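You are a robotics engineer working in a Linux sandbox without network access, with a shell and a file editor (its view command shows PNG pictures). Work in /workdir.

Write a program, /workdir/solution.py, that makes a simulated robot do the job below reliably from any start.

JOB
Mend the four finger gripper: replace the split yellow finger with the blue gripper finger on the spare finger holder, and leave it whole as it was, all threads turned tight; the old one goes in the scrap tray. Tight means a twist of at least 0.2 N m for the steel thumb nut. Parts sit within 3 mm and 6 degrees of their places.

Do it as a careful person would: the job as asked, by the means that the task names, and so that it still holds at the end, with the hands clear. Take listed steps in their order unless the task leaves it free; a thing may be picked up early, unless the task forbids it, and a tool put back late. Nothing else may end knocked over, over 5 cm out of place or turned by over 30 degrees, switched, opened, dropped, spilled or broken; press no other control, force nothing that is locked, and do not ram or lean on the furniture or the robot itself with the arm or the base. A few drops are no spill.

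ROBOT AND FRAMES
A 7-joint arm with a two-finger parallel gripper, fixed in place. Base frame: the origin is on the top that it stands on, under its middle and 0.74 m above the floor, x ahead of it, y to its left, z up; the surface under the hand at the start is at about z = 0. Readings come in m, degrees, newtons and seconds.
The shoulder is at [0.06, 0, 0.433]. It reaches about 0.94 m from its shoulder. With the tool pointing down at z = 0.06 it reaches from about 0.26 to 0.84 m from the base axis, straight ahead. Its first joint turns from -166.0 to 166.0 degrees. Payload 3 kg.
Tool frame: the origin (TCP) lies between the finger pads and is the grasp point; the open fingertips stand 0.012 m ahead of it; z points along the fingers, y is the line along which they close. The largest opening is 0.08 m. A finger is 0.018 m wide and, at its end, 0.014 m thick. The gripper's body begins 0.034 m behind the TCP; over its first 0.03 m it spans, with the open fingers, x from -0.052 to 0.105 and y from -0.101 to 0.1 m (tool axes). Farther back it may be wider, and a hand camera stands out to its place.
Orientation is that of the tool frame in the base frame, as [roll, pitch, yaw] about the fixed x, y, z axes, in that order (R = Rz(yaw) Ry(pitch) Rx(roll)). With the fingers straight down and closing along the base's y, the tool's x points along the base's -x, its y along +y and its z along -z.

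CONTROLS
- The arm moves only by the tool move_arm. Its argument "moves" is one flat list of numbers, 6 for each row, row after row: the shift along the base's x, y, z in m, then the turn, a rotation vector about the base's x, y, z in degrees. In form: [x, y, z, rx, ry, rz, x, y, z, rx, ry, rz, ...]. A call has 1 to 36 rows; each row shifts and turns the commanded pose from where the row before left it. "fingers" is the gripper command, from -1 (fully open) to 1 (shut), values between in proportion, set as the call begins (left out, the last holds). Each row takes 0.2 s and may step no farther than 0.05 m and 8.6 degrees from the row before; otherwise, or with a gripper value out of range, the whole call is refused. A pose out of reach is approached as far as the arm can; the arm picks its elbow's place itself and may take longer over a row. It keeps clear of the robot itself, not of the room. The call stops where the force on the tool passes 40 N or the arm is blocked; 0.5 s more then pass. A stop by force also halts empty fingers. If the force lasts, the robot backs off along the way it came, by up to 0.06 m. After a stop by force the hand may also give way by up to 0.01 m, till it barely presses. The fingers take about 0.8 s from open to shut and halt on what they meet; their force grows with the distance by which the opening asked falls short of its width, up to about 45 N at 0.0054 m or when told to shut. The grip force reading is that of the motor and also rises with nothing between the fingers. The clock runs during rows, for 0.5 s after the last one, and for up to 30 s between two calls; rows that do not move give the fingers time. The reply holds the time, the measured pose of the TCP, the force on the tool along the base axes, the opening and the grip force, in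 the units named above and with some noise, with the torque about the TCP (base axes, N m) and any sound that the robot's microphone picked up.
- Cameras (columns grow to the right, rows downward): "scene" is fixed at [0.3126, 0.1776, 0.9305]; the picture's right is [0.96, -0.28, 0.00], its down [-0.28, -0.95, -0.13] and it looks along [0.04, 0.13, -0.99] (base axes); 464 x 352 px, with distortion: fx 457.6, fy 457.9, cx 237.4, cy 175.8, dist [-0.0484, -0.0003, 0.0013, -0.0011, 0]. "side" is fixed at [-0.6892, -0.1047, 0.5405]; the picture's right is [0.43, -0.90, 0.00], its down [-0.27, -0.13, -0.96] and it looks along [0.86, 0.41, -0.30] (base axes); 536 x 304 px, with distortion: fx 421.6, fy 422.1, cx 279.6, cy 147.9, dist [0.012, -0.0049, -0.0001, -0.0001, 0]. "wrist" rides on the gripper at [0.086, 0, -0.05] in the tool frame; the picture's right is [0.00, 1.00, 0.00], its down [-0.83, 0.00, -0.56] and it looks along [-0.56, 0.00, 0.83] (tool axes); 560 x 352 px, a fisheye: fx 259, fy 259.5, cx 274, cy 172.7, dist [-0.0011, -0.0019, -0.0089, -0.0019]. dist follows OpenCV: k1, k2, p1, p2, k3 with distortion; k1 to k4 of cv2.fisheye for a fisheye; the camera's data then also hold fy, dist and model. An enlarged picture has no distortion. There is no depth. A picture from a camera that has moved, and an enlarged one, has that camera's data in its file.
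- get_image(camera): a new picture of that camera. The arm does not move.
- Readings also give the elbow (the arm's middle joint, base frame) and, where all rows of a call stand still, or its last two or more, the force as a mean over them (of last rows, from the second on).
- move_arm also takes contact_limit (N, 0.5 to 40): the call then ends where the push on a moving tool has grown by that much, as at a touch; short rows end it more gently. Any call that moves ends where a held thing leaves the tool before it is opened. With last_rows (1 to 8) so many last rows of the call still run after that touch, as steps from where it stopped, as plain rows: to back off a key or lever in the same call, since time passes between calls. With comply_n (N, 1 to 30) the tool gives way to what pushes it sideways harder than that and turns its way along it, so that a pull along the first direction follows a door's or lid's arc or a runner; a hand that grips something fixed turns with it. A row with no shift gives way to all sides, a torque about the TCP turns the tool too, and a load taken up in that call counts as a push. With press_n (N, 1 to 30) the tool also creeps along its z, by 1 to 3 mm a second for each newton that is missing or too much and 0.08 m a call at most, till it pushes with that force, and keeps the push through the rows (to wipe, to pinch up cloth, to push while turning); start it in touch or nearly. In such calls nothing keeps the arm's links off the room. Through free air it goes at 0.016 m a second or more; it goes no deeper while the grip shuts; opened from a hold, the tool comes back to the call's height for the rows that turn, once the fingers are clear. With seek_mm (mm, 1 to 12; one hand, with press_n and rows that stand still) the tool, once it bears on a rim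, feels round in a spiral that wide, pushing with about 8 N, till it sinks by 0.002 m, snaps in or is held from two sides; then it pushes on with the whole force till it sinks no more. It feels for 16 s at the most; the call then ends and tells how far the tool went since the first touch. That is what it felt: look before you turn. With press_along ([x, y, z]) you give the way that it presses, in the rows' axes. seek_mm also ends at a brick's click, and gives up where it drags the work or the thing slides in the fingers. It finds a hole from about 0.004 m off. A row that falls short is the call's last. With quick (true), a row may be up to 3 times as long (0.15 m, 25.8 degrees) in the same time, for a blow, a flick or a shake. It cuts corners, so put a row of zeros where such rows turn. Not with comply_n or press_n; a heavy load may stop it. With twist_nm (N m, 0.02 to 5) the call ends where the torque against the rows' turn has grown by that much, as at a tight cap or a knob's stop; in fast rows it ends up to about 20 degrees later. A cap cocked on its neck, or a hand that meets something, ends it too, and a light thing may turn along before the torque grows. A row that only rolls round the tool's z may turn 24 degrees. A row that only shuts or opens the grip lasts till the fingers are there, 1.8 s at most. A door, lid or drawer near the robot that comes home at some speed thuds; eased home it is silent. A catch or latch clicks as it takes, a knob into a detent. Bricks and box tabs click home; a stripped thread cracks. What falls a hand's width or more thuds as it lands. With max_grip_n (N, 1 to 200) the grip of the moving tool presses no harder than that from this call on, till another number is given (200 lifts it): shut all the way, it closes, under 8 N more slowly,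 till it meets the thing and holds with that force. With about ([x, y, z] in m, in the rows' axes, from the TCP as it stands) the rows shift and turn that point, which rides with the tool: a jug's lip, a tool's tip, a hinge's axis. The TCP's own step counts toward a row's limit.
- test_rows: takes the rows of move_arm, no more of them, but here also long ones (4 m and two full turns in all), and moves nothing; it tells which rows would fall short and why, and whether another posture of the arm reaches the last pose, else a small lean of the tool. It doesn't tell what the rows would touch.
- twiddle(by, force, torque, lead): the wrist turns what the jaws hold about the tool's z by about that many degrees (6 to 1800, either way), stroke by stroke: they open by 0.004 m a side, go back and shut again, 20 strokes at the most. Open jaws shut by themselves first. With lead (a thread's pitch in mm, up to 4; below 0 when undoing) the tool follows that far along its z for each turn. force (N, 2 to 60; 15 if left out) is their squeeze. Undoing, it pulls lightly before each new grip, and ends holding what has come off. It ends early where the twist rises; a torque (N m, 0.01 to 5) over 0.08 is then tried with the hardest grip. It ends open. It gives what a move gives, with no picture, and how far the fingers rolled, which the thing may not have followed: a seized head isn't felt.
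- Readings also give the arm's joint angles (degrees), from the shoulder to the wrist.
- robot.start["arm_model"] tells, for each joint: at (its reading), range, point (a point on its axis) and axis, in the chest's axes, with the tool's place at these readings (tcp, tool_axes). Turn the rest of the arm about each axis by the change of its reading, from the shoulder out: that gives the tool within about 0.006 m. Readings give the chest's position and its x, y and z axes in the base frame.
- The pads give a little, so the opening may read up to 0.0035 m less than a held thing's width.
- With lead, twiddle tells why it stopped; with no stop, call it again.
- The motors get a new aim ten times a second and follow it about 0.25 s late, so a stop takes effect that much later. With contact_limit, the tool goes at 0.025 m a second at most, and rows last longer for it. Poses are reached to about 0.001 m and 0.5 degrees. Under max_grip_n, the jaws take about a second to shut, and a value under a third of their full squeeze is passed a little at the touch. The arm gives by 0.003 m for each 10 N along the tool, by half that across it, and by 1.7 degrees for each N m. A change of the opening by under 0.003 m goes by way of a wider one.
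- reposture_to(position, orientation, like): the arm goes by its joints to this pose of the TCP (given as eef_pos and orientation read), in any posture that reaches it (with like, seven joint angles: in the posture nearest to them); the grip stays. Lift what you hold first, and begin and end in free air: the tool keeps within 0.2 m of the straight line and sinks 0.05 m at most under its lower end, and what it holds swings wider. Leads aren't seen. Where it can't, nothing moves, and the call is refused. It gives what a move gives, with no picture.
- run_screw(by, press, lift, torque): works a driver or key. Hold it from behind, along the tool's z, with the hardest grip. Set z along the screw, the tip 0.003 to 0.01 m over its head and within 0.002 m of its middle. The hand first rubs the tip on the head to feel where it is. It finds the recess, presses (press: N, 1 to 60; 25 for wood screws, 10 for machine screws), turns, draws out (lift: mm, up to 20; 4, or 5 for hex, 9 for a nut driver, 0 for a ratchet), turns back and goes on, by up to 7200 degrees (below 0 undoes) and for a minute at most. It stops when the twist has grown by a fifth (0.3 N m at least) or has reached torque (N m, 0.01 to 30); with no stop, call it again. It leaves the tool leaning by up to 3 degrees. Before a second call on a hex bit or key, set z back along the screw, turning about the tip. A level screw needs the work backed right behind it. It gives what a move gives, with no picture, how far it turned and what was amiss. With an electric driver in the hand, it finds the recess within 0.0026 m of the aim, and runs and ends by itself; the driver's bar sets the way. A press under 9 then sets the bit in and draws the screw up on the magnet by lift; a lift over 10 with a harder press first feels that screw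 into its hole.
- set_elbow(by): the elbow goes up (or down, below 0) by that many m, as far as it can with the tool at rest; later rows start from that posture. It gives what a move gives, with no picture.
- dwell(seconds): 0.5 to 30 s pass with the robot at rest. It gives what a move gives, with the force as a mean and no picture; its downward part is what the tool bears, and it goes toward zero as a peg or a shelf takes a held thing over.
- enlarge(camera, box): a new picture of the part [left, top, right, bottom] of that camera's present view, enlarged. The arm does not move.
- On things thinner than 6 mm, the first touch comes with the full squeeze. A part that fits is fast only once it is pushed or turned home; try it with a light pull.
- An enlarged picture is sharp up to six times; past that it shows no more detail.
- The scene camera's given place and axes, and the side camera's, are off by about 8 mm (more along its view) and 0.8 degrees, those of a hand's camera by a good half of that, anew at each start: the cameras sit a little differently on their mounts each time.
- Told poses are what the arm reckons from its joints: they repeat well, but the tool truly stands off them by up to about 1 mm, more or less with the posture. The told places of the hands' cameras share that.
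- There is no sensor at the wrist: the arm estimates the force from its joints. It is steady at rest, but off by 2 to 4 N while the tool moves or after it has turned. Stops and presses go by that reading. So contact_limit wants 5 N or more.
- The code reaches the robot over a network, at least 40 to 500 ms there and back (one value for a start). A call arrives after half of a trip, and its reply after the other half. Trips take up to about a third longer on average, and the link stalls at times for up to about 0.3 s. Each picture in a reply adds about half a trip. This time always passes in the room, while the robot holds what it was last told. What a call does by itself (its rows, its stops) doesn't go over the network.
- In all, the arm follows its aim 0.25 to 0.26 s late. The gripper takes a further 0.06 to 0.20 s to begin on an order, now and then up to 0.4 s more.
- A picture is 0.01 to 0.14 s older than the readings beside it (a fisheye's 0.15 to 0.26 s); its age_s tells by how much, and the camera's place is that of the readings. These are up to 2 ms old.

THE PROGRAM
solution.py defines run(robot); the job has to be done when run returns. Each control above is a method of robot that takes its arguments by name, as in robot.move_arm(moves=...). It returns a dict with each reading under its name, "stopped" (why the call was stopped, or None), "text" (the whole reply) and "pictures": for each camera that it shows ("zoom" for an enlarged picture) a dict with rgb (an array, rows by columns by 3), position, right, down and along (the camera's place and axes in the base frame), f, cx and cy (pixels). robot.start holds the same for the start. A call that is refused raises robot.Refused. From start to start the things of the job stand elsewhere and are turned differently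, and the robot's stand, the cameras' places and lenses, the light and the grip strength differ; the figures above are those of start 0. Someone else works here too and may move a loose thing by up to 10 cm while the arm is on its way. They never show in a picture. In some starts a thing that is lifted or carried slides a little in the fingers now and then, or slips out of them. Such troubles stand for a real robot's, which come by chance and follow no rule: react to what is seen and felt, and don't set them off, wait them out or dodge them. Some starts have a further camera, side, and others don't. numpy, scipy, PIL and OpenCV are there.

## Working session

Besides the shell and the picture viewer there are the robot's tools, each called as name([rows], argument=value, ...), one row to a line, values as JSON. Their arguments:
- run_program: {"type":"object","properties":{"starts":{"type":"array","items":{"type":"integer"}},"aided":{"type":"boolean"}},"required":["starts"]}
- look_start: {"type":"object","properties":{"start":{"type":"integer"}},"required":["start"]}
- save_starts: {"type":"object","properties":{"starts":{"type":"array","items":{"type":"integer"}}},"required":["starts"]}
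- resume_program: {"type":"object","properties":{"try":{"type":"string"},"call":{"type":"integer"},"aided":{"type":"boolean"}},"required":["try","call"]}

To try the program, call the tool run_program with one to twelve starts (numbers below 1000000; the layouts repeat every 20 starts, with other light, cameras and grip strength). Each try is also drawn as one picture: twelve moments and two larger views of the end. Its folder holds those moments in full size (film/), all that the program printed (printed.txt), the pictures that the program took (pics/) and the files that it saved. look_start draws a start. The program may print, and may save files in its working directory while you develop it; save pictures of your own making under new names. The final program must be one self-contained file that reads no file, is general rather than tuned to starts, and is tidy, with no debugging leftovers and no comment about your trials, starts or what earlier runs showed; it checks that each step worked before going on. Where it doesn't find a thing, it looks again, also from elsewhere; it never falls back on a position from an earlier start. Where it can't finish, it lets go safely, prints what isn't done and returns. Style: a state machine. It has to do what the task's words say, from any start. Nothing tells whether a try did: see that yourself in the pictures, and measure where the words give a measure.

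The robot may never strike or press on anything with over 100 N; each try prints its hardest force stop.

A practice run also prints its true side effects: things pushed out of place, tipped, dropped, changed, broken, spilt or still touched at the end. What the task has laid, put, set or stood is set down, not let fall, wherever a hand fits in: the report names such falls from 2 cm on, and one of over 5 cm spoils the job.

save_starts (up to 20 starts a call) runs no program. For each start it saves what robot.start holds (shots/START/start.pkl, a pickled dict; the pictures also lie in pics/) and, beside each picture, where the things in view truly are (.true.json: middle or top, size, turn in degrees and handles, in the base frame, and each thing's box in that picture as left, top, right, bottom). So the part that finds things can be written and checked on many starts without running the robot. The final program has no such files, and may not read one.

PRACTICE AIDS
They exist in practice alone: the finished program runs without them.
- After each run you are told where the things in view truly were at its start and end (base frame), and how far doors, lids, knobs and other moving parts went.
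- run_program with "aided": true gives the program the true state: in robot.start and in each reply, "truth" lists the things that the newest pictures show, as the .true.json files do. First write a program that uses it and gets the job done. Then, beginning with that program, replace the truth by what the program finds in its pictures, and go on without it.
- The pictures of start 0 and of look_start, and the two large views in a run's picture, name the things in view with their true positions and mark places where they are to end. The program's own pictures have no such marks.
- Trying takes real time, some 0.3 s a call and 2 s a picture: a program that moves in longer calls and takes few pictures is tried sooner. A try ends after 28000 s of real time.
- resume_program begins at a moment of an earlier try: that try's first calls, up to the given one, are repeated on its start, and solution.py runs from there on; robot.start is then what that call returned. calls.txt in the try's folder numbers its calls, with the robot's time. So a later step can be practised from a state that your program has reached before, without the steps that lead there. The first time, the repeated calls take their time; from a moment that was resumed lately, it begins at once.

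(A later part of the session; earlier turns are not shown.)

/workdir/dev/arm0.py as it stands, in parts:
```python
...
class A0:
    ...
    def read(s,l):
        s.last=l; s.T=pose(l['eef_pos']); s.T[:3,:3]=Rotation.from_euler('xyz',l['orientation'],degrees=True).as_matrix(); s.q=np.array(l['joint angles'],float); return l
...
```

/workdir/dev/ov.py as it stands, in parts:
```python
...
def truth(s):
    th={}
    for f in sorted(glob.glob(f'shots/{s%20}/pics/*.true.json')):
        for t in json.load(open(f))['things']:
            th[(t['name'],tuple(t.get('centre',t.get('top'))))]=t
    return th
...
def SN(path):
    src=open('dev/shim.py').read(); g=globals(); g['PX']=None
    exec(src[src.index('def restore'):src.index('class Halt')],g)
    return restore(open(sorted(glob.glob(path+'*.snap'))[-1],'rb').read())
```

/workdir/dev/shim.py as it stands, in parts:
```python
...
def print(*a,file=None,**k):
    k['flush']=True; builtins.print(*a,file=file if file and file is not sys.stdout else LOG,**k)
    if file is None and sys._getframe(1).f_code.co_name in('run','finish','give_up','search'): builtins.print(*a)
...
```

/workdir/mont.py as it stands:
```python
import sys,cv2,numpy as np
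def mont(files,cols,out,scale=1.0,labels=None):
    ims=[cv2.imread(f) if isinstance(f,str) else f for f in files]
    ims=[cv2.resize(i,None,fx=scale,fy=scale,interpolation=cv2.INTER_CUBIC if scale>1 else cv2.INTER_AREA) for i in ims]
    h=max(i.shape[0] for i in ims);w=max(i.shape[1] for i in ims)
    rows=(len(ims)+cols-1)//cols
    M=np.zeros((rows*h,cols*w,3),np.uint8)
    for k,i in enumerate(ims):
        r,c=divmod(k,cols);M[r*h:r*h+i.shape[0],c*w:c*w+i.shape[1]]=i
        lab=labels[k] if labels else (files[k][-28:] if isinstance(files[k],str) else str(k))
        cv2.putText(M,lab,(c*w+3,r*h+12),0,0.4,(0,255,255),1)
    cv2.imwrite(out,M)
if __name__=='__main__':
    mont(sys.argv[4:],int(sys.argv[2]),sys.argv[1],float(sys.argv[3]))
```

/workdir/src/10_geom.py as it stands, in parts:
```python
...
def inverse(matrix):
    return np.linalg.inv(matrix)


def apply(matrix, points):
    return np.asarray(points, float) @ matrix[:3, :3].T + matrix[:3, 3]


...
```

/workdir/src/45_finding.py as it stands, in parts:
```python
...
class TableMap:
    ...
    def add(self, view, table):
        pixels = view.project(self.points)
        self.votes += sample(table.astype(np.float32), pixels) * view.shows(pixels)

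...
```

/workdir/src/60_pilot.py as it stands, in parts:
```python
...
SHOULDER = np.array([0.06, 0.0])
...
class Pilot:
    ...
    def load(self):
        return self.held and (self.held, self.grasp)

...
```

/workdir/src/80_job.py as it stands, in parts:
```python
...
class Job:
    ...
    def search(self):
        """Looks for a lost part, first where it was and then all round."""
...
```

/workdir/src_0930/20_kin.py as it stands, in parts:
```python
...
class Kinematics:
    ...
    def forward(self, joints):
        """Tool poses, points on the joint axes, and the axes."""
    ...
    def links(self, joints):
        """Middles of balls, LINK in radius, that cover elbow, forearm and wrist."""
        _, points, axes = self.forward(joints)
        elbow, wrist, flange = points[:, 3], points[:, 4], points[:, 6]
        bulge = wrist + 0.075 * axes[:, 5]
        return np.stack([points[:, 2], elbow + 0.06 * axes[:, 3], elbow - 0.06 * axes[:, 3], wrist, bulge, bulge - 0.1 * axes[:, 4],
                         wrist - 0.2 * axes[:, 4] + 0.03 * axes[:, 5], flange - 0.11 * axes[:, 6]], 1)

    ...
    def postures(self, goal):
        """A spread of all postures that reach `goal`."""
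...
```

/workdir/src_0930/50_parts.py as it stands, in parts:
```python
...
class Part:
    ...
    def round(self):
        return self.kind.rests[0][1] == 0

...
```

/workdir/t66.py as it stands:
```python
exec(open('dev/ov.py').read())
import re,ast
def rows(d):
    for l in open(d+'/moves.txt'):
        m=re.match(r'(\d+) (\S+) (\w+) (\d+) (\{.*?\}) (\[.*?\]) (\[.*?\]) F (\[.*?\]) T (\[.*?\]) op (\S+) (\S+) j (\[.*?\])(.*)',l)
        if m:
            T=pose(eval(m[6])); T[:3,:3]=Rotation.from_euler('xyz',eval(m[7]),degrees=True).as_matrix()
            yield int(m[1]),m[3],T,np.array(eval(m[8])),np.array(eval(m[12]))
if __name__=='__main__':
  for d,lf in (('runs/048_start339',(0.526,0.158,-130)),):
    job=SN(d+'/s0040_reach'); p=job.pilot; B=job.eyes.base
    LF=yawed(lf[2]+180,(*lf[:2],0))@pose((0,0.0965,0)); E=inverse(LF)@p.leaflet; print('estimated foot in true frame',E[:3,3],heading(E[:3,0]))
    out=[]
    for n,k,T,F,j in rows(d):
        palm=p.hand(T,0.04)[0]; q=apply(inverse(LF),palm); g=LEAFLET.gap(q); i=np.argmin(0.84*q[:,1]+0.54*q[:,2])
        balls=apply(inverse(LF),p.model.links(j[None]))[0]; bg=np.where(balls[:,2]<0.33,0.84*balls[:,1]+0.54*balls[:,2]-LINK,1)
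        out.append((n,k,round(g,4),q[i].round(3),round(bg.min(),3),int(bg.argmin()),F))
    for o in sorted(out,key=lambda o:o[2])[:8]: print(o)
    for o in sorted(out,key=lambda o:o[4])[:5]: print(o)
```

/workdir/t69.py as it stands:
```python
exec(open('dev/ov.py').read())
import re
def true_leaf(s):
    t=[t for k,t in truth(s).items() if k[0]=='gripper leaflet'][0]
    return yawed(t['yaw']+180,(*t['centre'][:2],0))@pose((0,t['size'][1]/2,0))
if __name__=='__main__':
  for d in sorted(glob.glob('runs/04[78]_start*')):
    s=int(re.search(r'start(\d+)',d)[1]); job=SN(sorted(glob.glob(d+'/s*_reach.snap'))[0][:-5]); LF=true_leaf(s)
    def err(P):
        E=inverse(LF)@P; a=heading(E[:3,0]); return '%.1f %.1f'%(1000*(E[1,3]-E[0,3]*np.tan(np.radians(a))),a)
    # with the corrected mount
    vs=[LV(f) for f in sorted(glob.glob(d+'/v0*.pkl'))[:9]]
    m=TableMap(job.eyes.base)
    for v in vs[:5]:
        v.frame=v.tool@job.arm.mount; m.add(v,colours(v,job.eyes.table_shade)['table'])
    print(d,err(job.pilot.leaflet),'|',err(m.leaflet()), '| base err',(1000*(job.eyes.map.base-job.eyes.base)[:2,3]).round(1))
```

```bash
cd /workdir; python3 - <<'E'
exec(open('dev/ov.py').read())
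for s in range(20):
    print(s,[(t['centre'],t['size'],t['yaw']) for k,t in truth(s).items() if 'leaflet' in k[0]], sorted({k[0] for k in truth(s)}-{'blue gripper finger','retainer plate','red spacer','steel thumb nut','split yellow finger','mend scrap','scrap tray','spare finger holder','gripper leaflet'}))
E
sed -i 's/; LF=true_leaf(s)/\n    try: LF=true_leaf(s)\n    except IndexError: continue/' t69.py; python3 t69.py
```

```text
0 [([0.464, 0.142, 0.133], [0.42, 0.193, 0.265], -138.0)] []
1 [([0.481, 0.005, 0.133], [0.42, 0.193, 0.265], -134.0)] []
2 [] []
3 [([0.527, 0.063, 0.133], [0.42, 0.193, 0.265], -134.0)] []
4 [([0.483, 0.043, 0.133], [0.42, 0.193, 0.265], -132.0)] []
5 [([0.441, 0.147, 0.133], [0.42, 0.193, 0.265], -142.0)] []
6 [([0.535, 0.143, 0.133], [0.42, 0.193, 0.265], -133.0)] ['stock carton']
7 [([0.547, 0.096, 0.133], [0.42, 0.193, 0.265], -134.0)] []
8 [] []
9 [([0.51, 0.186, 0.133], [0.42, 0.193, 0.265], -135.0)] ['stock carton']
10 [([0.522, 0.127, 0.133], [0.42, 0.193, 0.265], -135.0)] ['stock carton']
11 [([0.491, 0.031, 0.133], [0.42, 0.193, 0.265], -136.0)] ['stock carton']
12 [([0.506, 0.067, 0.133], [0.42, 0.193, 0.265], -140.0)] []
13 [] []
14 [([0.464, 0.038, 0.133], [0.42, 0.193, 0.265], -136.0)] ['stock carton']
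15 [([0.522, 0.139, 0.133], [0.42, 0.193, 0.265], -139.0)] []
16 [] []
17 [([0.548, 0.166, 0.133], [0.42, 0.193, 0.265], -130.0)] []
18 [] []
19 [([0.526, 0.158, 0.133], [0.42, 0.193, 0.265], -130.0)] []
runs/047_start200 1.3 -0.3 | -3.8 0.5 | base err [ 0.1 -0.6]
runs/047_start201 -8.4 0.9 | -5.2 -0.3 | base err [ 3.8 -3.3]
runs/047_start203 -3.9 0.1 | -3.7 0.8 | base err [-5.2 -5.3]
runs/047_start205 -3.3 0.6 | -4.4 0.3 | base err [-7.6 -0.5]
runs/047_start206 -9.7 -0.2 | -4.6 -0.3 | base err [-0.3 -3.4]
runs/047_start207 -8.8 0.1 | -4.5 0.5 | base err [2.9 1.4]
runs/047_start209 -7.3 0.3 | -6.8 -1.0 | base err [ 2.5 -2.6]
runs/047_start210 -0.8 -0.2 | -3.3 0.1 | base err [-0.5  3.2]
runs/047_start212 -13.6 0.2 | -5.0 0.7 | base err [ 6.9 -5.3]
runs/047_start219 -4.2 -0.4 | -2.4 0.5 | base err [-3.5 -7.6]
runs/048_start320 -3.3 -0.5 | -4.0 0.2 | base err [-0.9  4.4]
runs/048_start321 -5.6 -0.9 | -3.0 0.3 | base err [ 2.3 -2.9]
runs/048_start326 -6.8 -0.8 | -4.5 -0.5 | base err [-3.4 -2.4]
runs/048_start327 -4.3 -0.8 | -4.7 0.2 | base err [ 0.1 -3.3]
runs/048_start334 1.0 -0.3 | -3.9 0.5 | base err [-2.8 -0.7]
runs/048_start335 -9.4 0.1 | -4.4 0.1 | base err [ 0.9 -2.3]
runs/048_start337 -3.8 0.3 | -5.7 -0.5 | base err [-2.7 -4.4]
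runs/048_start339 -17.7 -0.2 | -5.3 0.2 | base err [ 6.3 -7.1]
```

```bash
cd /workdir; cat > t70.py <<'E'
exec(open('t66.py').read().split("if __name__")[0])
job=SN('runs/048_start326/s0040') if glob.glob('runs/048_start326/s0040*') else None
ref=[];ok=[];stops=[]
for d in sorted(glob.glob('runs/04[0278]_start*')):
    try: txt=open(d+'/log.txt').read()
    except: continue
    for m in re.finditer(r'refused \[(.*?)\] \[(.*?)\]',txt): ref.append((d,np.array(m[1].split(),float),np.array(m[2].split(),float)))
    for n,k,T,F,j in rows(d): ok.append((d,n,k,j,T))
    for l in open(d+'/moves.txt'):
        if 'blocked' in l or 'short' in l or 'body' in l: print(d,l[:330].strip())
print(len(ref),len(ok))
seen=set()
for d,a,b in ref:
    key=(d,tuple((b/6).round()))
    if key not in seen: seen.add(key); print(d[-8:],a,b)
pickle.dump((ref,ok),open('v/postures.pkl','wb'))
E
python3 t70.py | cut -c1-330 | head -90; grep -h -i -m3 'refus' runs/048_start326/calls.txt | cut -c1-400
```

```text
456 10573
start326 [-21.  46.  95. 159. -95.  77. -64.] [-25.  50.  90. 162. -95.  67. -63.]
start326 [-23.  54. 110. 162. -96. 100. -63.] [-23.  62. 117. 164. -98. 114. -64.]
start326 [-23.  54. 110. 162. -96. 100. -63.] [ -24.   42.  115.  168. -104.   98.  -63.]
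start327 [-36.  33.  91. 159. -70.  59.  -1.] [-41.  34.  86. 163. -70.  47.  -0.]
start327 [-49.  34.  92. 160. -60.  26.  -4.] [-41.  27.  87. 163. -64.  40.  -4.]
start327 [-49.  32.  93. 160. -59.  25.  -5.] [-41.  25.  87. 164. -62.  39.  -4.]
```

```bash
cd /workdir; cat > t71.py <<'E'
exec(open('dev/ov.py').read())
ref,ok=pickle.load(open('v/postures.pkl','rb'))
job=SN(sorted(glob.glob('runs/048_start326/s*_reach.snap'))[0][:-5]); M=job.pilot.model
J=np.array([o[3] for o in ok])
bad=np.array([[-25,50,90,162,-95,67,-63],[-23,62,117,164,-98,114,-64],[-24,42,115,168,-104,98,-63],[-41,34,86,163,-70,47,0],[-41,27,87,163,-64,40,-4],[-41,25,87,164,-62,39,-4],[126,19,-47,164,155,12,61],[-49,5,65,164.5,-105,-1,-96]],float)
def feats(J):
    T,P,A=M.forward(J); B=M.links(J)
    col=lambda X: np.linalg.norm(X[...,:2]-SHOULDER,axis=-1)
    sh=np.array([0.06,0,0.433])
    return np.c_[col(B[:,3:]),B[:,[3,4,7],2],np.linalg.norm(B[:,3:6]-sh,axis=2),col(T[:,:3,3])]
np.set_printoptions(precision=3)
print('wrist bulge fore1 fore2 flange | z w b f | shoulder w b fore')
for j,f in zip(bad,feats(bad)): print(j,f)
F=feats(J); print('min',F.min(0))
for c in (0,1,2,4):
  print('col',c); last=None; k=0
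  for i in np.argsort(F[:,c]):
    if last is None or np.abs(J[i]-last).max()>8:
        print(ok[i][0][-8:],ok[i][1],ok[i][2][:4],J[i].round(),F[i]); last=J[i]; k+=1
        if k>7: break
E
python3 t71.py
```

```text
wrist bulge fore1 fore2 flange | z w b f | shoulder w b fore
[-25.  50.  90. 162. -95.  67. -63.] [0.28  0.211 0.183 0.225 0.318 0.418 0.398 0.397 0.281 0.214 0.184 0.344]
[-23.  62. 117. 164. -98. 114. -64.] [0.253 0.198 0.155 0.193 0.313 0.526 0.48  0.475 0.27  0.203 0.175 0.366]
[ -24.   42.  115.  168. -104.   98.  -63.] [0.244 0.182 0.145 0.167 0.292 0.47  0.428 0.407 0.247 0.182 0.158 0.367]
[-41.  34.  86. 163. -70.  47.   0.] [0.273 0.211 0.179 0.209 0.324 0.4   0.4   0.387 0.275 0.213 0.185 0.3  ]
[-41.  27.  87. 163. -64.  40.  -4.] [0.273 0.215 0.182 0.202 0.33  0.402 0.401 0.391 0.275 0.217 0.189 0.309]
[-41.  25.  87. 164. -62.  39.  -4.] [0.267 0.21  0.178 0.197 0.325 0.399 0.399 0.387 0.269 0.213 0.186 0.299]
[126.  19. -47. 164. 155.  12.  61.] [0.255 0.298 0.288 0.257 0.187 0.345 0.362 0.335 0.269 0.307 0.289 0.244]
[ -49.     5.    65.   164.5 -105.    -1.   -96. ] [0.263 0.193 0.171 0.19  0.256 0.391 0.373 0.397 0.267 0.202 0.175 0.307]
min [0.231 0.169 0.115 0.105 0.182 0.192 0.178 0.203 0.233 0.175 0.151 0.2  ]
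col 0
start335 308 move [ 71.  -5. -37. 170.  33.  20.  42.] [0.231 0.278 0.254 0.201 0.308 0.399 0.412 0.387 0.233 0.279 0.266 0.293]
start320 784 repo [ 24. -36.  39. 168. -98.   3. -81.] [0.235 0.178 0.115 0.108 0.25  0.511 0.469 0.47  0.248 0.182 0.156 0.368]
start327 775 repo [ 33.  -4. -16. 169.  33.  26.  31.] [0.238 0.285 0.259 0.204 0.315 0.403 0.415 0.384 0.24  0.285 0.271 0.284]
start334 761 move [ -56.   34.   67.  167. -118.   33.  -69.] [0.239 0.169 0.172 0.221 0.238 0.346 0.33  0.342 0.255 0.198 0.173 0.281]
start321 755 move [ -51.   43.   59.  164. -125.   41.  -67.] [0.24  0.17  0.183 0.241 0.236 0.316 0.3   0.311 0.267 0.216 0.191 0.281]
start320 781 move [ 14.  -7.  38. 169. -91.  -2. -81.] [0.242 0.17  0.141 0.156 0.254 0.411 0.39  0.411 0.243 0.175 0.151 0.309]
start338 317 repo [   2.    5.   30.  168.  -53.    1. -140.] [0.242 0.189 0.175 0.191 0.303 0.372 0.366 0.384 0.25  0.2   0.178 0.33 ]
start334 756 move [ -50.   42.   59.  164. -125.   39.  -67.] [0.242 0.172 0.184 0.241 0.238 0.318 0.301 0.312 0.268 0.217 0.191 0.281]
col 1
start334 761 move [ -56.   34.   67.  167. -118.   33.  -69.] [0.239 0.169 0.172 0.221 0.238 0.346 0.33  0.342 0.255 0.198 0.173 0.281]
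start320 781 move [ 14.  -7.  38. 169. -91.  -2. -81.] [0.242 0.17  0.141 0.156 0.254 0.411 0.39  0.411 0.243 0.175 0.151 0.309]
start321 755 move [ -51.   43.   59.  164. -125.   41.  -67.] [0.24  0.17  0.183 0.241 0.236 0.316 0.3   0.311 0.267 0.216 0.191 0.281]
start320 783 repo [ 20. -21.  38. 168. -94.   0. -82.] [0.242 0.177 0.129 0.127 0.253 0.461 0.427 0.441 0.244 0.177 0.152 0.34 ]
start321 259 move [ -47.   38.   58.  164. -124.   35.  -64.] [0.245 0.177 0.187 0.238 0.237 0.323 0.307 0.317 0.269 0.217 0.191 0.282]
start320 784 repo [ 24. -36.  39. 168. -98.   3. -81.] [0.235 0.178 0.115 0.108 0.25  0.511 0.469 0.47  0.248 0.182 0.156 0.368]
start321 252 move [ -46.   37.   58.  164. -125.   35.  -63.] [0.246 0.178 0.188 0.239 0.236 0.323 0.306 0.316 0.27  0.218 0.192 0.281]
start320 233 repo [   8.   -3.   30.  168. -106.   -3.  -80.] [0.246 0.178 0.153 0.168 0.236 0.402 0.384 0.401 0.248 0.185 0.16  0.285]
col 2
start320 784 repo [ 24. -36.  39. 168. -98.   3. -81.] [0.235 0.178 0.115 0.108 0.25  0.511 0.469 0.47  0.248 0.182 0.156 0.368]
start320 785 repo [ 32. -33.  31. 165. -84.  14. -70.] [0.247 0.193 0.129 0.106 0.286 0.529 0.477 0.499 0.265 0.198 0.171 0.404]
start320 783 repo [ 20. -21.  38. 168. -94.   0. -82.] [0.242 0.177 0.129 0.127 0.253 0.461 0.427 0.441 0.244 0.177 0.152 0.34 ]
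start320 231 repo [  19.  -28.   25.  165. -106.  -23.  -79.] [0.253 0.198 0.132 0.105 0.231 0.516 0.474 0.514 0.266 0.202 0.175 0.35 ]
start337 327 repo [ 58. -20. -36. 167. -80. -17. -79.] [0.249 0.185 0.136 0.131 0.257 0.463 0.43  0.51  0.251 0.185 0.159 0.389]
start337 328 repo [ 56. -19. -36. 167. -95. -17. -89.] [0.249 0.183 0.137 0.133 0.24  0.461 0.425 0.498 0.251 0.184 0.158 0.361]
start320 782 move [ 14.  -7.  38. 169. -91.  -2. -81.] [0.242 0.17  0.141 0.156 0.253 0.411 0.39  0.411 0.243 0.175 0.151 0.309]
start337 326 repo [ 60. -20. -35. 167. -65. -16. -69.] [0.25  0.193 0.142 0.13  0.273 0.466 0.439 0.522 0.252 0.193 0.169 0.414]
col 4
start320 512 repo [  63.  -25.  -46.  167. -137.  -27.   96.] [0.249 0.212 0.174 0.153 0.182 0.469 0.428 0.493 0.252 0.212 0.19  0.266]
start334 297 move [122.  12. -48. 164. 162.   6.  47.] [0.261 0.295 0.278 0.243 0.183 0.365 0.38  0.352 0.269 0.3   0.281 0.238]
start334 296 move [126.  19. -47. 164. 155.  12.  61.] [0.252 0.296 0.286 0.256 0.183 0.344 0.361 0.335 0.267 0.304 0.287 0.238]
start327 813 repo [ 41. -27.  15. 164. 141. -16.  60.] [0.252 0.291 0.224 0.133 0.191 0.521 0.559 0.505 0.267 0.317 0.3   0.304]
start320 843 move [  -6.   22.   49.  165. -154.   30.  -34.] [0.248 0.216 0.222 0.237 0.191 0.339 0.32  0.308 0.265 0.244 0.222 0.284]
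start320 852 move [ -10.    9.   58.  166. -154.   20.  -26.] [0.255 0.23  0.218 0.213 0.192 0.377 0.363 0.343 0.261 0.24  0.219 0.285]
start320 855 move [ -11.    0.   65.  165. -159.   13.  -12.] [0.263 0.247 0.222 0.202 0.192 0.4   0.393 0.363 0.265 0.251 0.229 0.285]
start320 846 move [  -4.   26.   46.  164. -155.   33.  -36.] [0.247 0.215 0.226 0.246 0.192 0.324 0.305 0.294 0.27  0.25  0.228 0.286]
```

```bash
cd /workdir; cat >> t71.py <<'E'
print('-----')
def f2(J):
    T,P,A=M.forward(J); B=M.links(J)
    out=[]
    for s in (-0.08,0.08):
        c=P[:,1]+s*A[:,1]
        out.append(np.linalg.norm(B[:,3:]-c[:,None],axis=2))
    return np.hstack(out)
for j,f in zip(bad,f2(bad)): print(j,f)
F=f2(J); print('min',F.min(0)); 
for c in (1,2,6,7):
  print('col',c); last=None; k=0
  for i in np.argsort(F[:,c]):
    if last is None or np.abs(J[i]-last).max()>8:
        print(ok[i][0][-8:],ok[i][1],ok[i][2][:4],J[i].round(),F[i]); last=J[i]; k+=1
        if k>5: break
E
python3 t71.py | sed -n '/-----/,$p'
```

```text
-----
[-25.  50.  90. 162. -95.  67. -63.] [0.36  0.292 0.262 0.312 0.396 0.201 0.137 0.109 0.192 0.246]
[-23.  62. 117. 164. -98. 114. -64.] [0.342 0.276 0.249 0.301 0.388 0.202 0.137 0.111 0.193 0.248]
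[ -24.   42.  115.  168. -104.   98.  -63.] [0.32  0.256 0.233 0.289 0.362 0.179 0.116 0.09  0.18  0.231]
[-41.  34.  86. 163. -70.  47.   0.] [0.355 0.292 0.263 0.311 0.405 0.196 0.137 0.11  0.19  0.252]
[-41.  27.  87. 163. -64.  40.  -4.] [0.355 0.295 0.267 0.312 0.41  0.196 0.141 0.115 0.191 0.255]
[-41.  25.  87. 164. -62.  39.  -4.] [0.349 0.291 0.264 0.309 0.406 0.19  0.137 0.112 0.188 0.252]
[126.  19. -47. 164. 155.  12.  61.] [0.218 0.241 0.225 0.236 0.154 0.332 0.378 0.359 0.338 0.279]
[ -49.     5.    65.   164.5 -105.    -1.   -96. ] [0.34  0.273 0.245 0.299 0.337 0.198 0.143 0.118 0.193 0.18 ]
min [0.186 0.15  0.127 0.199 0.145 0.178 0.142 0.115 0.189 0.121]
col 1
start320 512 repo [  63.  -25.  -46.  167. -137.  -27.   96.] [0.202 0.15  0.127 0.199 0.166 0.314 0.284 0.263 0.295 0.243]
start337 328 repo [ 56. -19. -36. 167. -95. -17. -89.] [0.215 0.151 0.127 0.205 0.239 0.304 0.24  0.216 0.275 0.282]
start320 511 repo [  62.  -24.  -41.  165. -125.  -22.   90.] [0.219 0.157 0.133 0.207 0.199 0.321 0.278 0.255 0.293 0.259]
start337 327 repo [ 58. -20. -36. 167. -80. -17. -79.] [0.215 0.16  0.138 0.208 0.255 0.305 0.236 0.211 0.274 0.303]
start320 513 repo [  64.  -12.  -44.  165. -139.  -24.   94.] [0.218 0.167 0.143 0.209 0.178 0.327 0.299 0.276 0.303 0.252]
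start320 510 repo [  58.  -22.  -34.  164. -112.  -18.   81.] [0.237 0.17  0.144 0.217 0.236 0.323 0.27  0.244 0.289 0.277]
col 2
start320 512 repo [  63.  -25.  -46.  167. -137.  -27.   96.] [0.202 0.15  0.127 0.199 0.166 0.314 0.284 0.263 0.295 0.243]
start337 328 repo [ 56. -19. -36. 167. -95. -17. -89.] [0.215 0.151 0.127 0.205 0.239 0.304 0.24  0.216 0.275 0.282]
start320 511 repo [  62.  -24.  -41.  165. -125.  -22.   90.] [0.219 0.157 0.133 0.207 0.199 0.321 0.278 0.255 0.293 0.259]
start337 327 repo [ 58. -20. -36. 167. -80. -17. -79.] [0.215 0.16  0.138 0.208 0.255 0.305 0.236 0.211 0.274 0.303]
start320 513 repo [  64.  -12.  -44.  165. -139.  -24.   94.] [0.218 0.167 0.143 0.209 0.178 0.327 0.299 0.276 0.303 0.252]
start320 510 repo [  58.  -22.  -34.  164. -112.  -18.   81.] [0.237 0.17  0.144 0.217 0.236 0.323 0.27  0.244 0.289 0.277]
col 6
start334 761 move [ -56.   34.   67.  167. -118.   33.  -69.] [0.329 0.266 0.241 0.295 0.33  0.185 0.142 0.12  0.189 0.183]
start327 482 repo [-41.  16.  90. 165. -52.  32. -11.] [0.344 0.293 0.268 0.309 0.409 0.186 0.142 0.119 0.189 0.255]
start326 446 repo [-23.  54. 110. 162. -96. 100. -63.] [0.355 0.289 0.259 0.309 0.398 0.207 0.142 0.115 0.196 0.255]
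start320 781 move [ 14.  -7.  38. 169. -91.  -2. -81.] [0.298 0.231 0.208 0.271 0.325 0.204 0.145 0.122 0.2   0.192]
start326 445 repo [-22.  49. 103. 161. -95.  87. -63.] [0.367 0.3   0.268 0.316 0.407 0.212 0.147 0.118 0.198 0.26 ]
start320 783 repo [ 20. -21.  38. 168. -94.   0. -82.] [0.299 0.231 0.208 0.271 0.323 0.206 0.148 0.125 0.201 0.191]
col 7
start326 446 repo [-23.  54. 110. 162. -96. 100. -63.] [0.355 0.289 0.259 0.309 0.398 0.207 0.142 0.115 0.196 0.255]
start326 445 repo [-22.  49. 103. 161. -95.  87. -63.] [0.367 0.3   0.268 0.316 0.407 0.212 0.147 0.118 0.198 0.26 ]
start327 482 repo [-41.  16.  90. 165. -52.  32. -11.] [0.344 0.293 0.268 0.309 0.409 0.186 0.142 0.119 0.189 0.255]
start334 761 move [ -56.   34.   67.  167. -118.   33.  -69.] [0.329 0.266 0.241 0.295 0.33  0.185 0.142 0.12  0.189 0.183]
start320 781 move [ 14.  -7.  38. 169. -91.  -2. -81.] [0.298 0.231 0.208 0.271 0.325 0.204 0.145 0.122 0.2   0.192]
start326 178 repo [ -24.    3.   51.  164.  -90.   -2. -108.] [0.333 0.266 0.238 0.293 0.356 0.211 0.149 0.123 0.201 0.207]
```

```bash
cd /workdir; cat > t72.py <<'E'
exec(open('t66.py').read().split("if __name__")[0])
for d in sorted(glob.glob('runs/0[34][0-9]_start*')):
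    try: lines=open(d+'/log.txt').read().split('\n')
    except: continue
    for i,l in enumerate(lines):
        if 'slipped out' in l or 'no longer between' in l:
            prev=[x for x in lines[:i] if x.startswith('[')]
            n=int(prev[-1][1:].split()[0]); nxt=[x for x in lines[i:] if 'recognise' in x and float(x.split('] ')[2].split()[0])>1.0]
            job=SN(sorted(glob.glob(d+'/s*_reach.snap'))[0][:-5]); B=inverse(job.eyes.base)
            R={a:T for a,k,T,F,j in rows(d)}
            m=int([x for x in lines[i:] if x.startswith('[')][0][1:].split()[0])
            land=np.array(re.search(r'\] \d\.\d+ \[(.*?)\]',nxt[0])[1].split(),float)/1000 if nxt else None
            print(d[5:],prev[-1],'| from',(B@R[n])[:3,3].round(2) if n in R else None,'stop',(B@R[m])[:3,3].round(2),'landed',None if land is None else apply(B,land).round(3),nxt and nxt[0].split('yaw')[1], lines[-2][:30])
E
python3 t72.py
```

```text
048_start320 [778 t1326 cpu133] carry near spacer  | from [0.26 0.08 0.03] stop [-0.06  0.06  0.15] landed [-0.033  0.098  0.006]  -0.0 tilt 0.4 Done: the spare finger is in, 
048_start320 [883 t1501 cpu165] carry near thumb nut  | from [0.28 0.02 0.03] stop [-0.05  0.06  0.19] landed [-0.015  0.09   0.009]  0.5 tilt 0.3 Done: the spare finger is in, 
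048_start327 [622 t1092 cpu87] carry retainer plate  | from [0.1  0.14 0.03] stop [0.11 0.14 0.17] landed [0.047 0.141 0.005]  45.4 tilt 0.2 Done: the spare finger is in, 
048_start336 [324 t704 cpu43] set_down far spacer -> [421.4 497.8   5. ] yaw 14.7 tilt 0.0 | from None stop [0.16 0.04 0.03] landed [0.159 0.039 0.005]  -0.0 tilt 0.5 Done: the spare finger is in, 
048_start339 [418 t872 cpu86] carry split yellow finger  | from [-0.02  0.02  0.16] stop [0.11 0.1  0.2 ] landed [0.042 0.083 0.014]  -16.2 tilt 92.4 halted
```

```bash
cd /workdir; grep -l 'left the tool' runs/*/moves.txt | while read f; do echo $f; grep 'left the tool' $f | cut -c1-150; done; grep -h -B2 -A12 'slipped' runs/047_start*/printed.txt | head -5;  grep -c 'slipped' runs/0[34]*/log.txt | grep -v ':0'; grep -n 'thud\|sound' runs/04[0-8]*/log.txt | head -20; cat dry.py | head -80
```

```text
runs/026_start2/moves.txt
272 723.1 move_arm 36 {'contact_limit': 12} [0.4374, 0.463, 0.0742] [179.4, -14.7, 75.1] F [0.8, 0.0, 0.0] T [0.04, 0.19, 0.06] op 0.0 0.1 j [12.2, 53
runs/027_start2/moves.txt
443 1102.1 move_arm 8 {'contact_limit': 10} [0.4455, 0.3258, 0.1103] [179.9, -26.2, -134.6] F [0.3, -0.8, 1.1] T [0.18, 0.29, -0.28] op 0.0 32.5 j [38
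runs/037_start2/moves.txt
476 1167.3 move_arm 20 {} [0.3541, 0.4316, 0.2219] [179.8, -7.1, -134.7] F [-0.1, 0.8, -2.0] T [0.1, 0.05, -0.08] op 0.0 32.0 j [66.5, 18.2, -11.0, 12
runs/040_start8/moves.txt
512 908.3 move_arm 25 {} [0.4715, 0.3487, 0.1385] [-179.9, -27.0, 165.1] F [-0.3, -1.4, 0.9] T [-0.04, -0.05, -0.16] op 0.0 12.3 j [66.8, 42.0, -34.1,
runs/047_start201/moves.txt
301 625.2 reposture_to 0 {'position': [0.4984729779186823, 0.17820774081361612, 0.38163258794310395], 'orientation': [-163.07415504040577, 19.39105756
runs/047_start212/moves.txt
579 1077.4 move_arm 20 {} [0.3188, 0.3512, 0.2206] [-179.9, -0.3, -134.7] F [-0.2, -3.2, -0.1] T [0.19, 0.1, -0.07] op 0.0 24.7 j [59.5, 5.2, -5.7, 14
runs/048_start320/moves.txt
779 1333.5 move_arm 36 {} [0.1784, 0.2853, 0.1519] [-179.5, -16.7, 45.0] F [0.0, 0.0, -1.4] T [0.21, -0.04, -0.03] op 0.0 0.0 j [14.4, 13.2, 39.4, 159
884 1509.3 move_arm 36 {} [0.1881, 0.2918, 0.1881] [-179.7, -14.2, 50.8] F [0.6, 1.0, -1.0] T [-0.03, -0.01, -0.04] op 0.0 34.5 j [10.7, 3.5, 39.3, 16
runs/048_start327/moves.txt
623 1093.9 move_arm 24 {} [0.3465, 0.4243, 0.1697] [179.7, -6.5, -134.8] F [-0.5, 0.5, 0.4] T [-0.14, -0.12, -0.08] op 0.0 38.7 j [15.3, 30.1, 38.2, 1
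runs/048_start336/moves.txt
327 708.9 move_arm 9 {'contact_limit': 6.0} [0.4223, 0.4976, 0.0262] [-179.8, -17.0, -165.6] F [-1.3, 2.4, 0.9] T [-0.42, -0.23, 0.15] op 0.0 1.8 j [4
runs/048_start339/moves.txt
419 876.0 move_arm 28 {} [0.3743, 0.4702, 0.2007] [-179.9, -10.1, -134.9] F [0.1, -0.7, -2.3] T [0.02, 0.16, 0.12] op 0.0 0.1 j [10.9, 38.7, 47.3, 114
[578 t1074 cpu48] carry retainer plate 
   sound 579 ['heard: thud']
carry: the part slipped out of the jaws
[579 t1077 cpu48] recover retainer plate 
[581 t1080 cpu48] search  
runs/048_start320/log.txt:2
runs/048_start327/log.txt:1
runs/048_start336/log.txt:1
runs/048_start339/log.txt:1
runs/048_start320/log.txt:177:   sound 779 ['heard: thud']
runs/048_start320/log.txt:222:   sound 884 ['heard: thud']
runs/048_start339/log.txt:105:   sound 419 ['heard: thud']
exec(open('dev/ov.py').read())
import traceback
class Fake:
    class Refused(Exception): pass
    def __init__(s,st):
        s.start=st; s.k=Kinematics(st); s.q=np.array(st['joint angles'],float)[None]; s.T=s.k.forward(s.q)[0][0]; s.op=0.08; s.n=0; s.job=None; s.worst=99; s.reps=0; s.top=0; s.held=[]; s.mingap=9; s.low=set()
    def reply(s,stop=None):
        T=s.k.forward(s.q)[0][0]; s.n+=1
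        return dict(eef_pos=T[:3,3],orientation=Rotation.from_matrix(T[:3,:3]).as_euler('xyz',degrees=True),opening=s.op,wrist_force=[0,0,0],ft_torque=[0,0,0],stopped=stop,**{'joint angles':s.q[0]})
    def move_arm(s,moves,fingers=None,contact_limit=None,twist_nm=None,**kw):
        if fingers is not None: s.op=s.job.width if fingers==1 else 0.04*(1-fingers)
        for r in np.reshape(moves,(-1,6)):
            assert np.linalg.norm(r[:3])<=0.05 and np.linalg.norm(r[3:])<=8.6,r
            N=pose(s.T[:3,3]+r[:3],r[3:])@pose(-s.T[:3,3])@s.T; p=s.job.pilot.held
            if p and contact_limit and r[2]<0:
                P=N@s.job.pilot.grasp
                floor=(p.seat[2,3]+THREAD*(p.kind is THUMB_NUT)) if apart(P,p.seat)<0.01 else P[2,3]-p.shape.bottom(P)+TRAY_FLOOR*(p is s.job.scrap)
                if P[2,3]<floor-0.0005: return s.reply('as was asked')
            s.T=N
            if p and p.round: s.top=max(s.top,N[2,3])
            if np.abs(r).max()>0:
                q,_=s.k.solve(s.q,s.T,3); s.q=np.clip(q,s.k.low-[0,0,0,14,0,0,0],s.k.high); s.worst=min(s.worst,s.k.margin(s.q)[0])
                if s.k.margin(s.q)[0]<2.5: s.low.add((sys._getframe(3).f_code.co_name,s.job.part and s.job.part.name,int(np.argmin(np.minimum(s.q-s.k.low,s.k.high-s.q)))))
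        return s.reply()
    def dwell(s,seconds): return s.reply()
    def reposture_to(s,position,orientation,like):
        s.q=np.array(like)[None]; s.T=s.k.forward(s.q)[0][0]; s.reps+=1
        if s.job.pilot.held and s.job.pilot.held.name not in s.held[-1:]: s.held.append(s.job.pilot.held.name)

        return s.reply()
def world(s):
    st=L(f'shots/{s}/start.pkl'); th=truth(s); B=true_base(s); R=Fake(st); job=Job(R); R.job=job; e=job.eyes; job.arm.note(R.reply()); job.arm.aim=job.arm.tool
    sp=[(k[1],t['yaw']) for k,t in th.items() if k[0]=='blue gripper finger' and k[1][2]<0.06][0]; tr=[(k[1],t['yaw']) for k,t in th.items() if k[0]=='mend scrap'][0]
    lf=[(k[1],t['yaw']) for k,t in th.items() if k[0]=='gripper leaflet']
    LF=yawed(lf[0][1]+180,(*lf[0][0][:2],0))@pose((0,0.0965,0)) if lf else B@pose((0,-0.13,0))
    SP=yawed(sp[1],(*sp[0][:2],0)); TR=yawed(tr[1],(*tr[0][:2],0))
    def map_bench(base,view):
        e.map=TableMap(B); P=e.map.points; Q=apply(inverse(B),P); ok=(Q[...,1]<0.225)&(apply(inverse(LF),P)[...,1]>0)&~((P[...,0]<0.165)&(np.abs(P[...,1])<0.24))
        for T,x,y in((B,.1,.03),(B,.06,.06),(SP,.02,.02),(TR,.08,.06),(B@pose((-.24,.1,0)),.035,.035)): ok&=~(np.abs(apply(inverse(T),P)[...,:2])<(x,y)).all(-1)
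        e.map.votes=ok*2.; job.pilot.leaflet=LF; return []
    def cal(base,g): e.base=B
    e.find_base=lambda:(e.overview(B[:3,3]) or B,SLOTS[1],None); e.map_bench=map_bench; e.calibrate=cal; job.arm.look=lambda *a:None
    e.watch=lambda v:True; e.confirm=lambda p:True; e.locate_in_hand=lambda v:job.pilot.grasp; e.seat_offset=lambda v:np.zeros(3)
    job.survey(); job.tray.place,job.tray.lost=TR,False; job.parts[1].place,job.parts[1].lost=SP,False
    def search():
        p=next(p for p in job.parts if p.lost); t=tilt_of(p.place); p.lost=False
        if t<30: P=levelled(p.place)
        else: P=pose(turn=unit(np.cross(p.place[:3,2],UP))*(t-90))@p.place; P[:3,3]=p.place[:3,3]
        p.place=raised(P,-p.shape.bottom(P)); return job.choose
    job.search=search
    def loosen():
        m=job.arm.aim
        for i in range(getattr(job.part,'n',0),6):
            job.stroke(m,1); job.part.n=i+1
            if job.cramped(m): print('cramped',i); return job.release
        job.arm.move(raised(m,THREAD)); job.part.threaded=False; job.part.place=raised(job.part.place,THREAD); return job.lift
    def tighten():
        m=job.arm.aim; job.pilot.held=None; job.part.threaded=True
        for i in range(3):
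            job.stroke(m,-1)
            if i>2 and job.cramped(m): print('cramped',i); return job.release
        job.part.tight=True; job.part.place=job.part.seat; return job.release
    job.loosen,job.tighten=loosen,tighten; e.confirm=lambda p,v=None:True; job.arm.look=lambda *a:View(job.arm.wrist_picture,job.arm.tool@job.arm.mount)
    return job,R,B
def drive(job,R,B):
    state=job.choose; picks=0; bad=[]
    while state:
        name=state.__name__; t=time.time()
        try: state=state()
        except Trouble as tr:
            bad.append((name,job.part.name,str(tr))); state=job.recover if len(bad)<3 else None
        picks+=name=='lift'
        if V and name in('reach','carry'):
            T=inverse(B)@job.arm.tool; print('%-6s %-20s uv %s yaw %4.0f lean %3.0f  j %s %.1fs'%(name,job.part.name,np.round(T[:3,3],3),heading(T[:3,0]),np.degrees(np.arcsin(T[2,0])),job.arm.joints.round(),time.time()-t))
    return picks,bad
if __name__=='__main__':
    S=[int(a) for a in sys.argv[1:]] or range(20); V=len(S)==1
    for s in S:
        t=time.time(); job,R,B=world(s); picks,bad=drive(job,R,B); print(s,'picks',picks,'reps',R.reps,'HELD',R.held,'top %.2f'%R.top,'margin %.0f'%R.worst,'cpu %.0f'%(time.time()-t),bad,R.low or '',flush=True)
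```

```bash
cd /workdir; cp -r src src_1200; cat t63.py; cat dev/sub.py; ls dev; cat dev/x8.py
```

```text
exec(open('dry.py').read().split("if __name__")[0]); V=False
job,R,B=world(int(sys.argv[1])); p=job.pilot; pl=job.planner
job.tray.lost=True; job.parts[1].lost=True; job.parts[1].place=job.tray.place=None
for q in job.parts[6:]: q.lost=True; q.place=None
part=job.parts[7]; part.lost=False
print('leaflet',(inverse(B)@p.leaflet)[:2,3],heading((inverse(B)@p.leaflet)[:3,0]))
for v in np.arange(0.08,-0.135,-0.01):
    row=''
    for u in np.arange(-0.16,0.161,0.02):
        part.place=B@pose((u,v,0.005))
        if p.gap(apply(raised(part.place,0.001),SPACER.vertices),part)<0: row+='  #'; continue
        g=next(pl.grips(part,False),None)
        row+='  .' if g is None else '%3d'%round(np.degrees(np.arcsin(g[1][2,0])))
    print('%5.2f'%v,row,flush=True)
def sub(f,*pairs):
    s=open(f).read()
    for a,b in pairs:
        assert s.count(a)==1,(f,a,s.count(a)); s=s.replace(a,b)
    open(f,'w').write(s)
def cut(f,a,b):
    s=open(f).read(); i=s.index(a); return s[i:s.index(b,i)]
arm0.py
e1.py
e10.py
e11.py
e12.py
e13.py
e14.py
e2.py
e3.py
e4.py
e5.py
e6.py
e7.py
e8.py
e9.py
kin.py
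lib.py
m18.npy
ov.py
shim.py
sub.py
x1.py
x2.py
x3.py
x4.py
x5.py
x6.py
x7.py
x8.py
def run(robot):
    m=Kinematics(robot.start); log=[]
    r=robot.move_arm(moves=[0,0,0.03,0,0,0]*6); cur=np.array(r["joint angles"])
    def go(j):
        nonlocal cur
        j=np.array(j,float); T=m.tool_at(j); o=Rotation.from_matrix(T[:3,:3]).as_euler('xyz',degrees=True); a=cur.copy()
        try:
            r=robot.reposture_to(position=T[:3,3].tolist(),orientation=o.tolist(),like=j.tolist()); cur=np.array(r['joint angles'])
            log.append((a,j,cur.copy(),r['t'])); return True
        except robot.Refused as e:
            log.append((a,j,None,None)); return False
    def walk(B):
        out=[]
        def part(A,B,depth):
            if go(B): out.append(str(depth)); return True
            if np.abs(B-A).max()<4: out.append('X'); return False
            M=(A+B)/2
            return part(A,M,depth+1) and part(M,B,depth+1)
        A=cur.copy(); part(A,np.array(B,float),0); print(A.round(),'->',B,''.join(out),np.abs(cur-B).max().round())
    Ps=[[95,10,-78,134,67,59,26],[99,-44,-57,159,109,-16,69],[57,0,-19,131,-1,55,-39],[73,-31,-33,161,121,-14,77],[57,0,-19,131,-1,55,-39],[94,-39,-56,156,108,-22,55],
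        [-2,-22,62,154,-58,28,-65],[1,-23,34,152,-152,-23,-53],[9,-28,16,161,-142,-22,-99],[56,-1,-36,135,41,60,38],[9,-28,16,161,-142,-22,-99],[2,0,31,133,5,52,65],[85,-32,-50,158,126,-6,69],[33,-10,-6,147,22,34,46]]
    for B in Ps: walk(B)
    pickle.dump(log,open('log.pkl','wb'))
```

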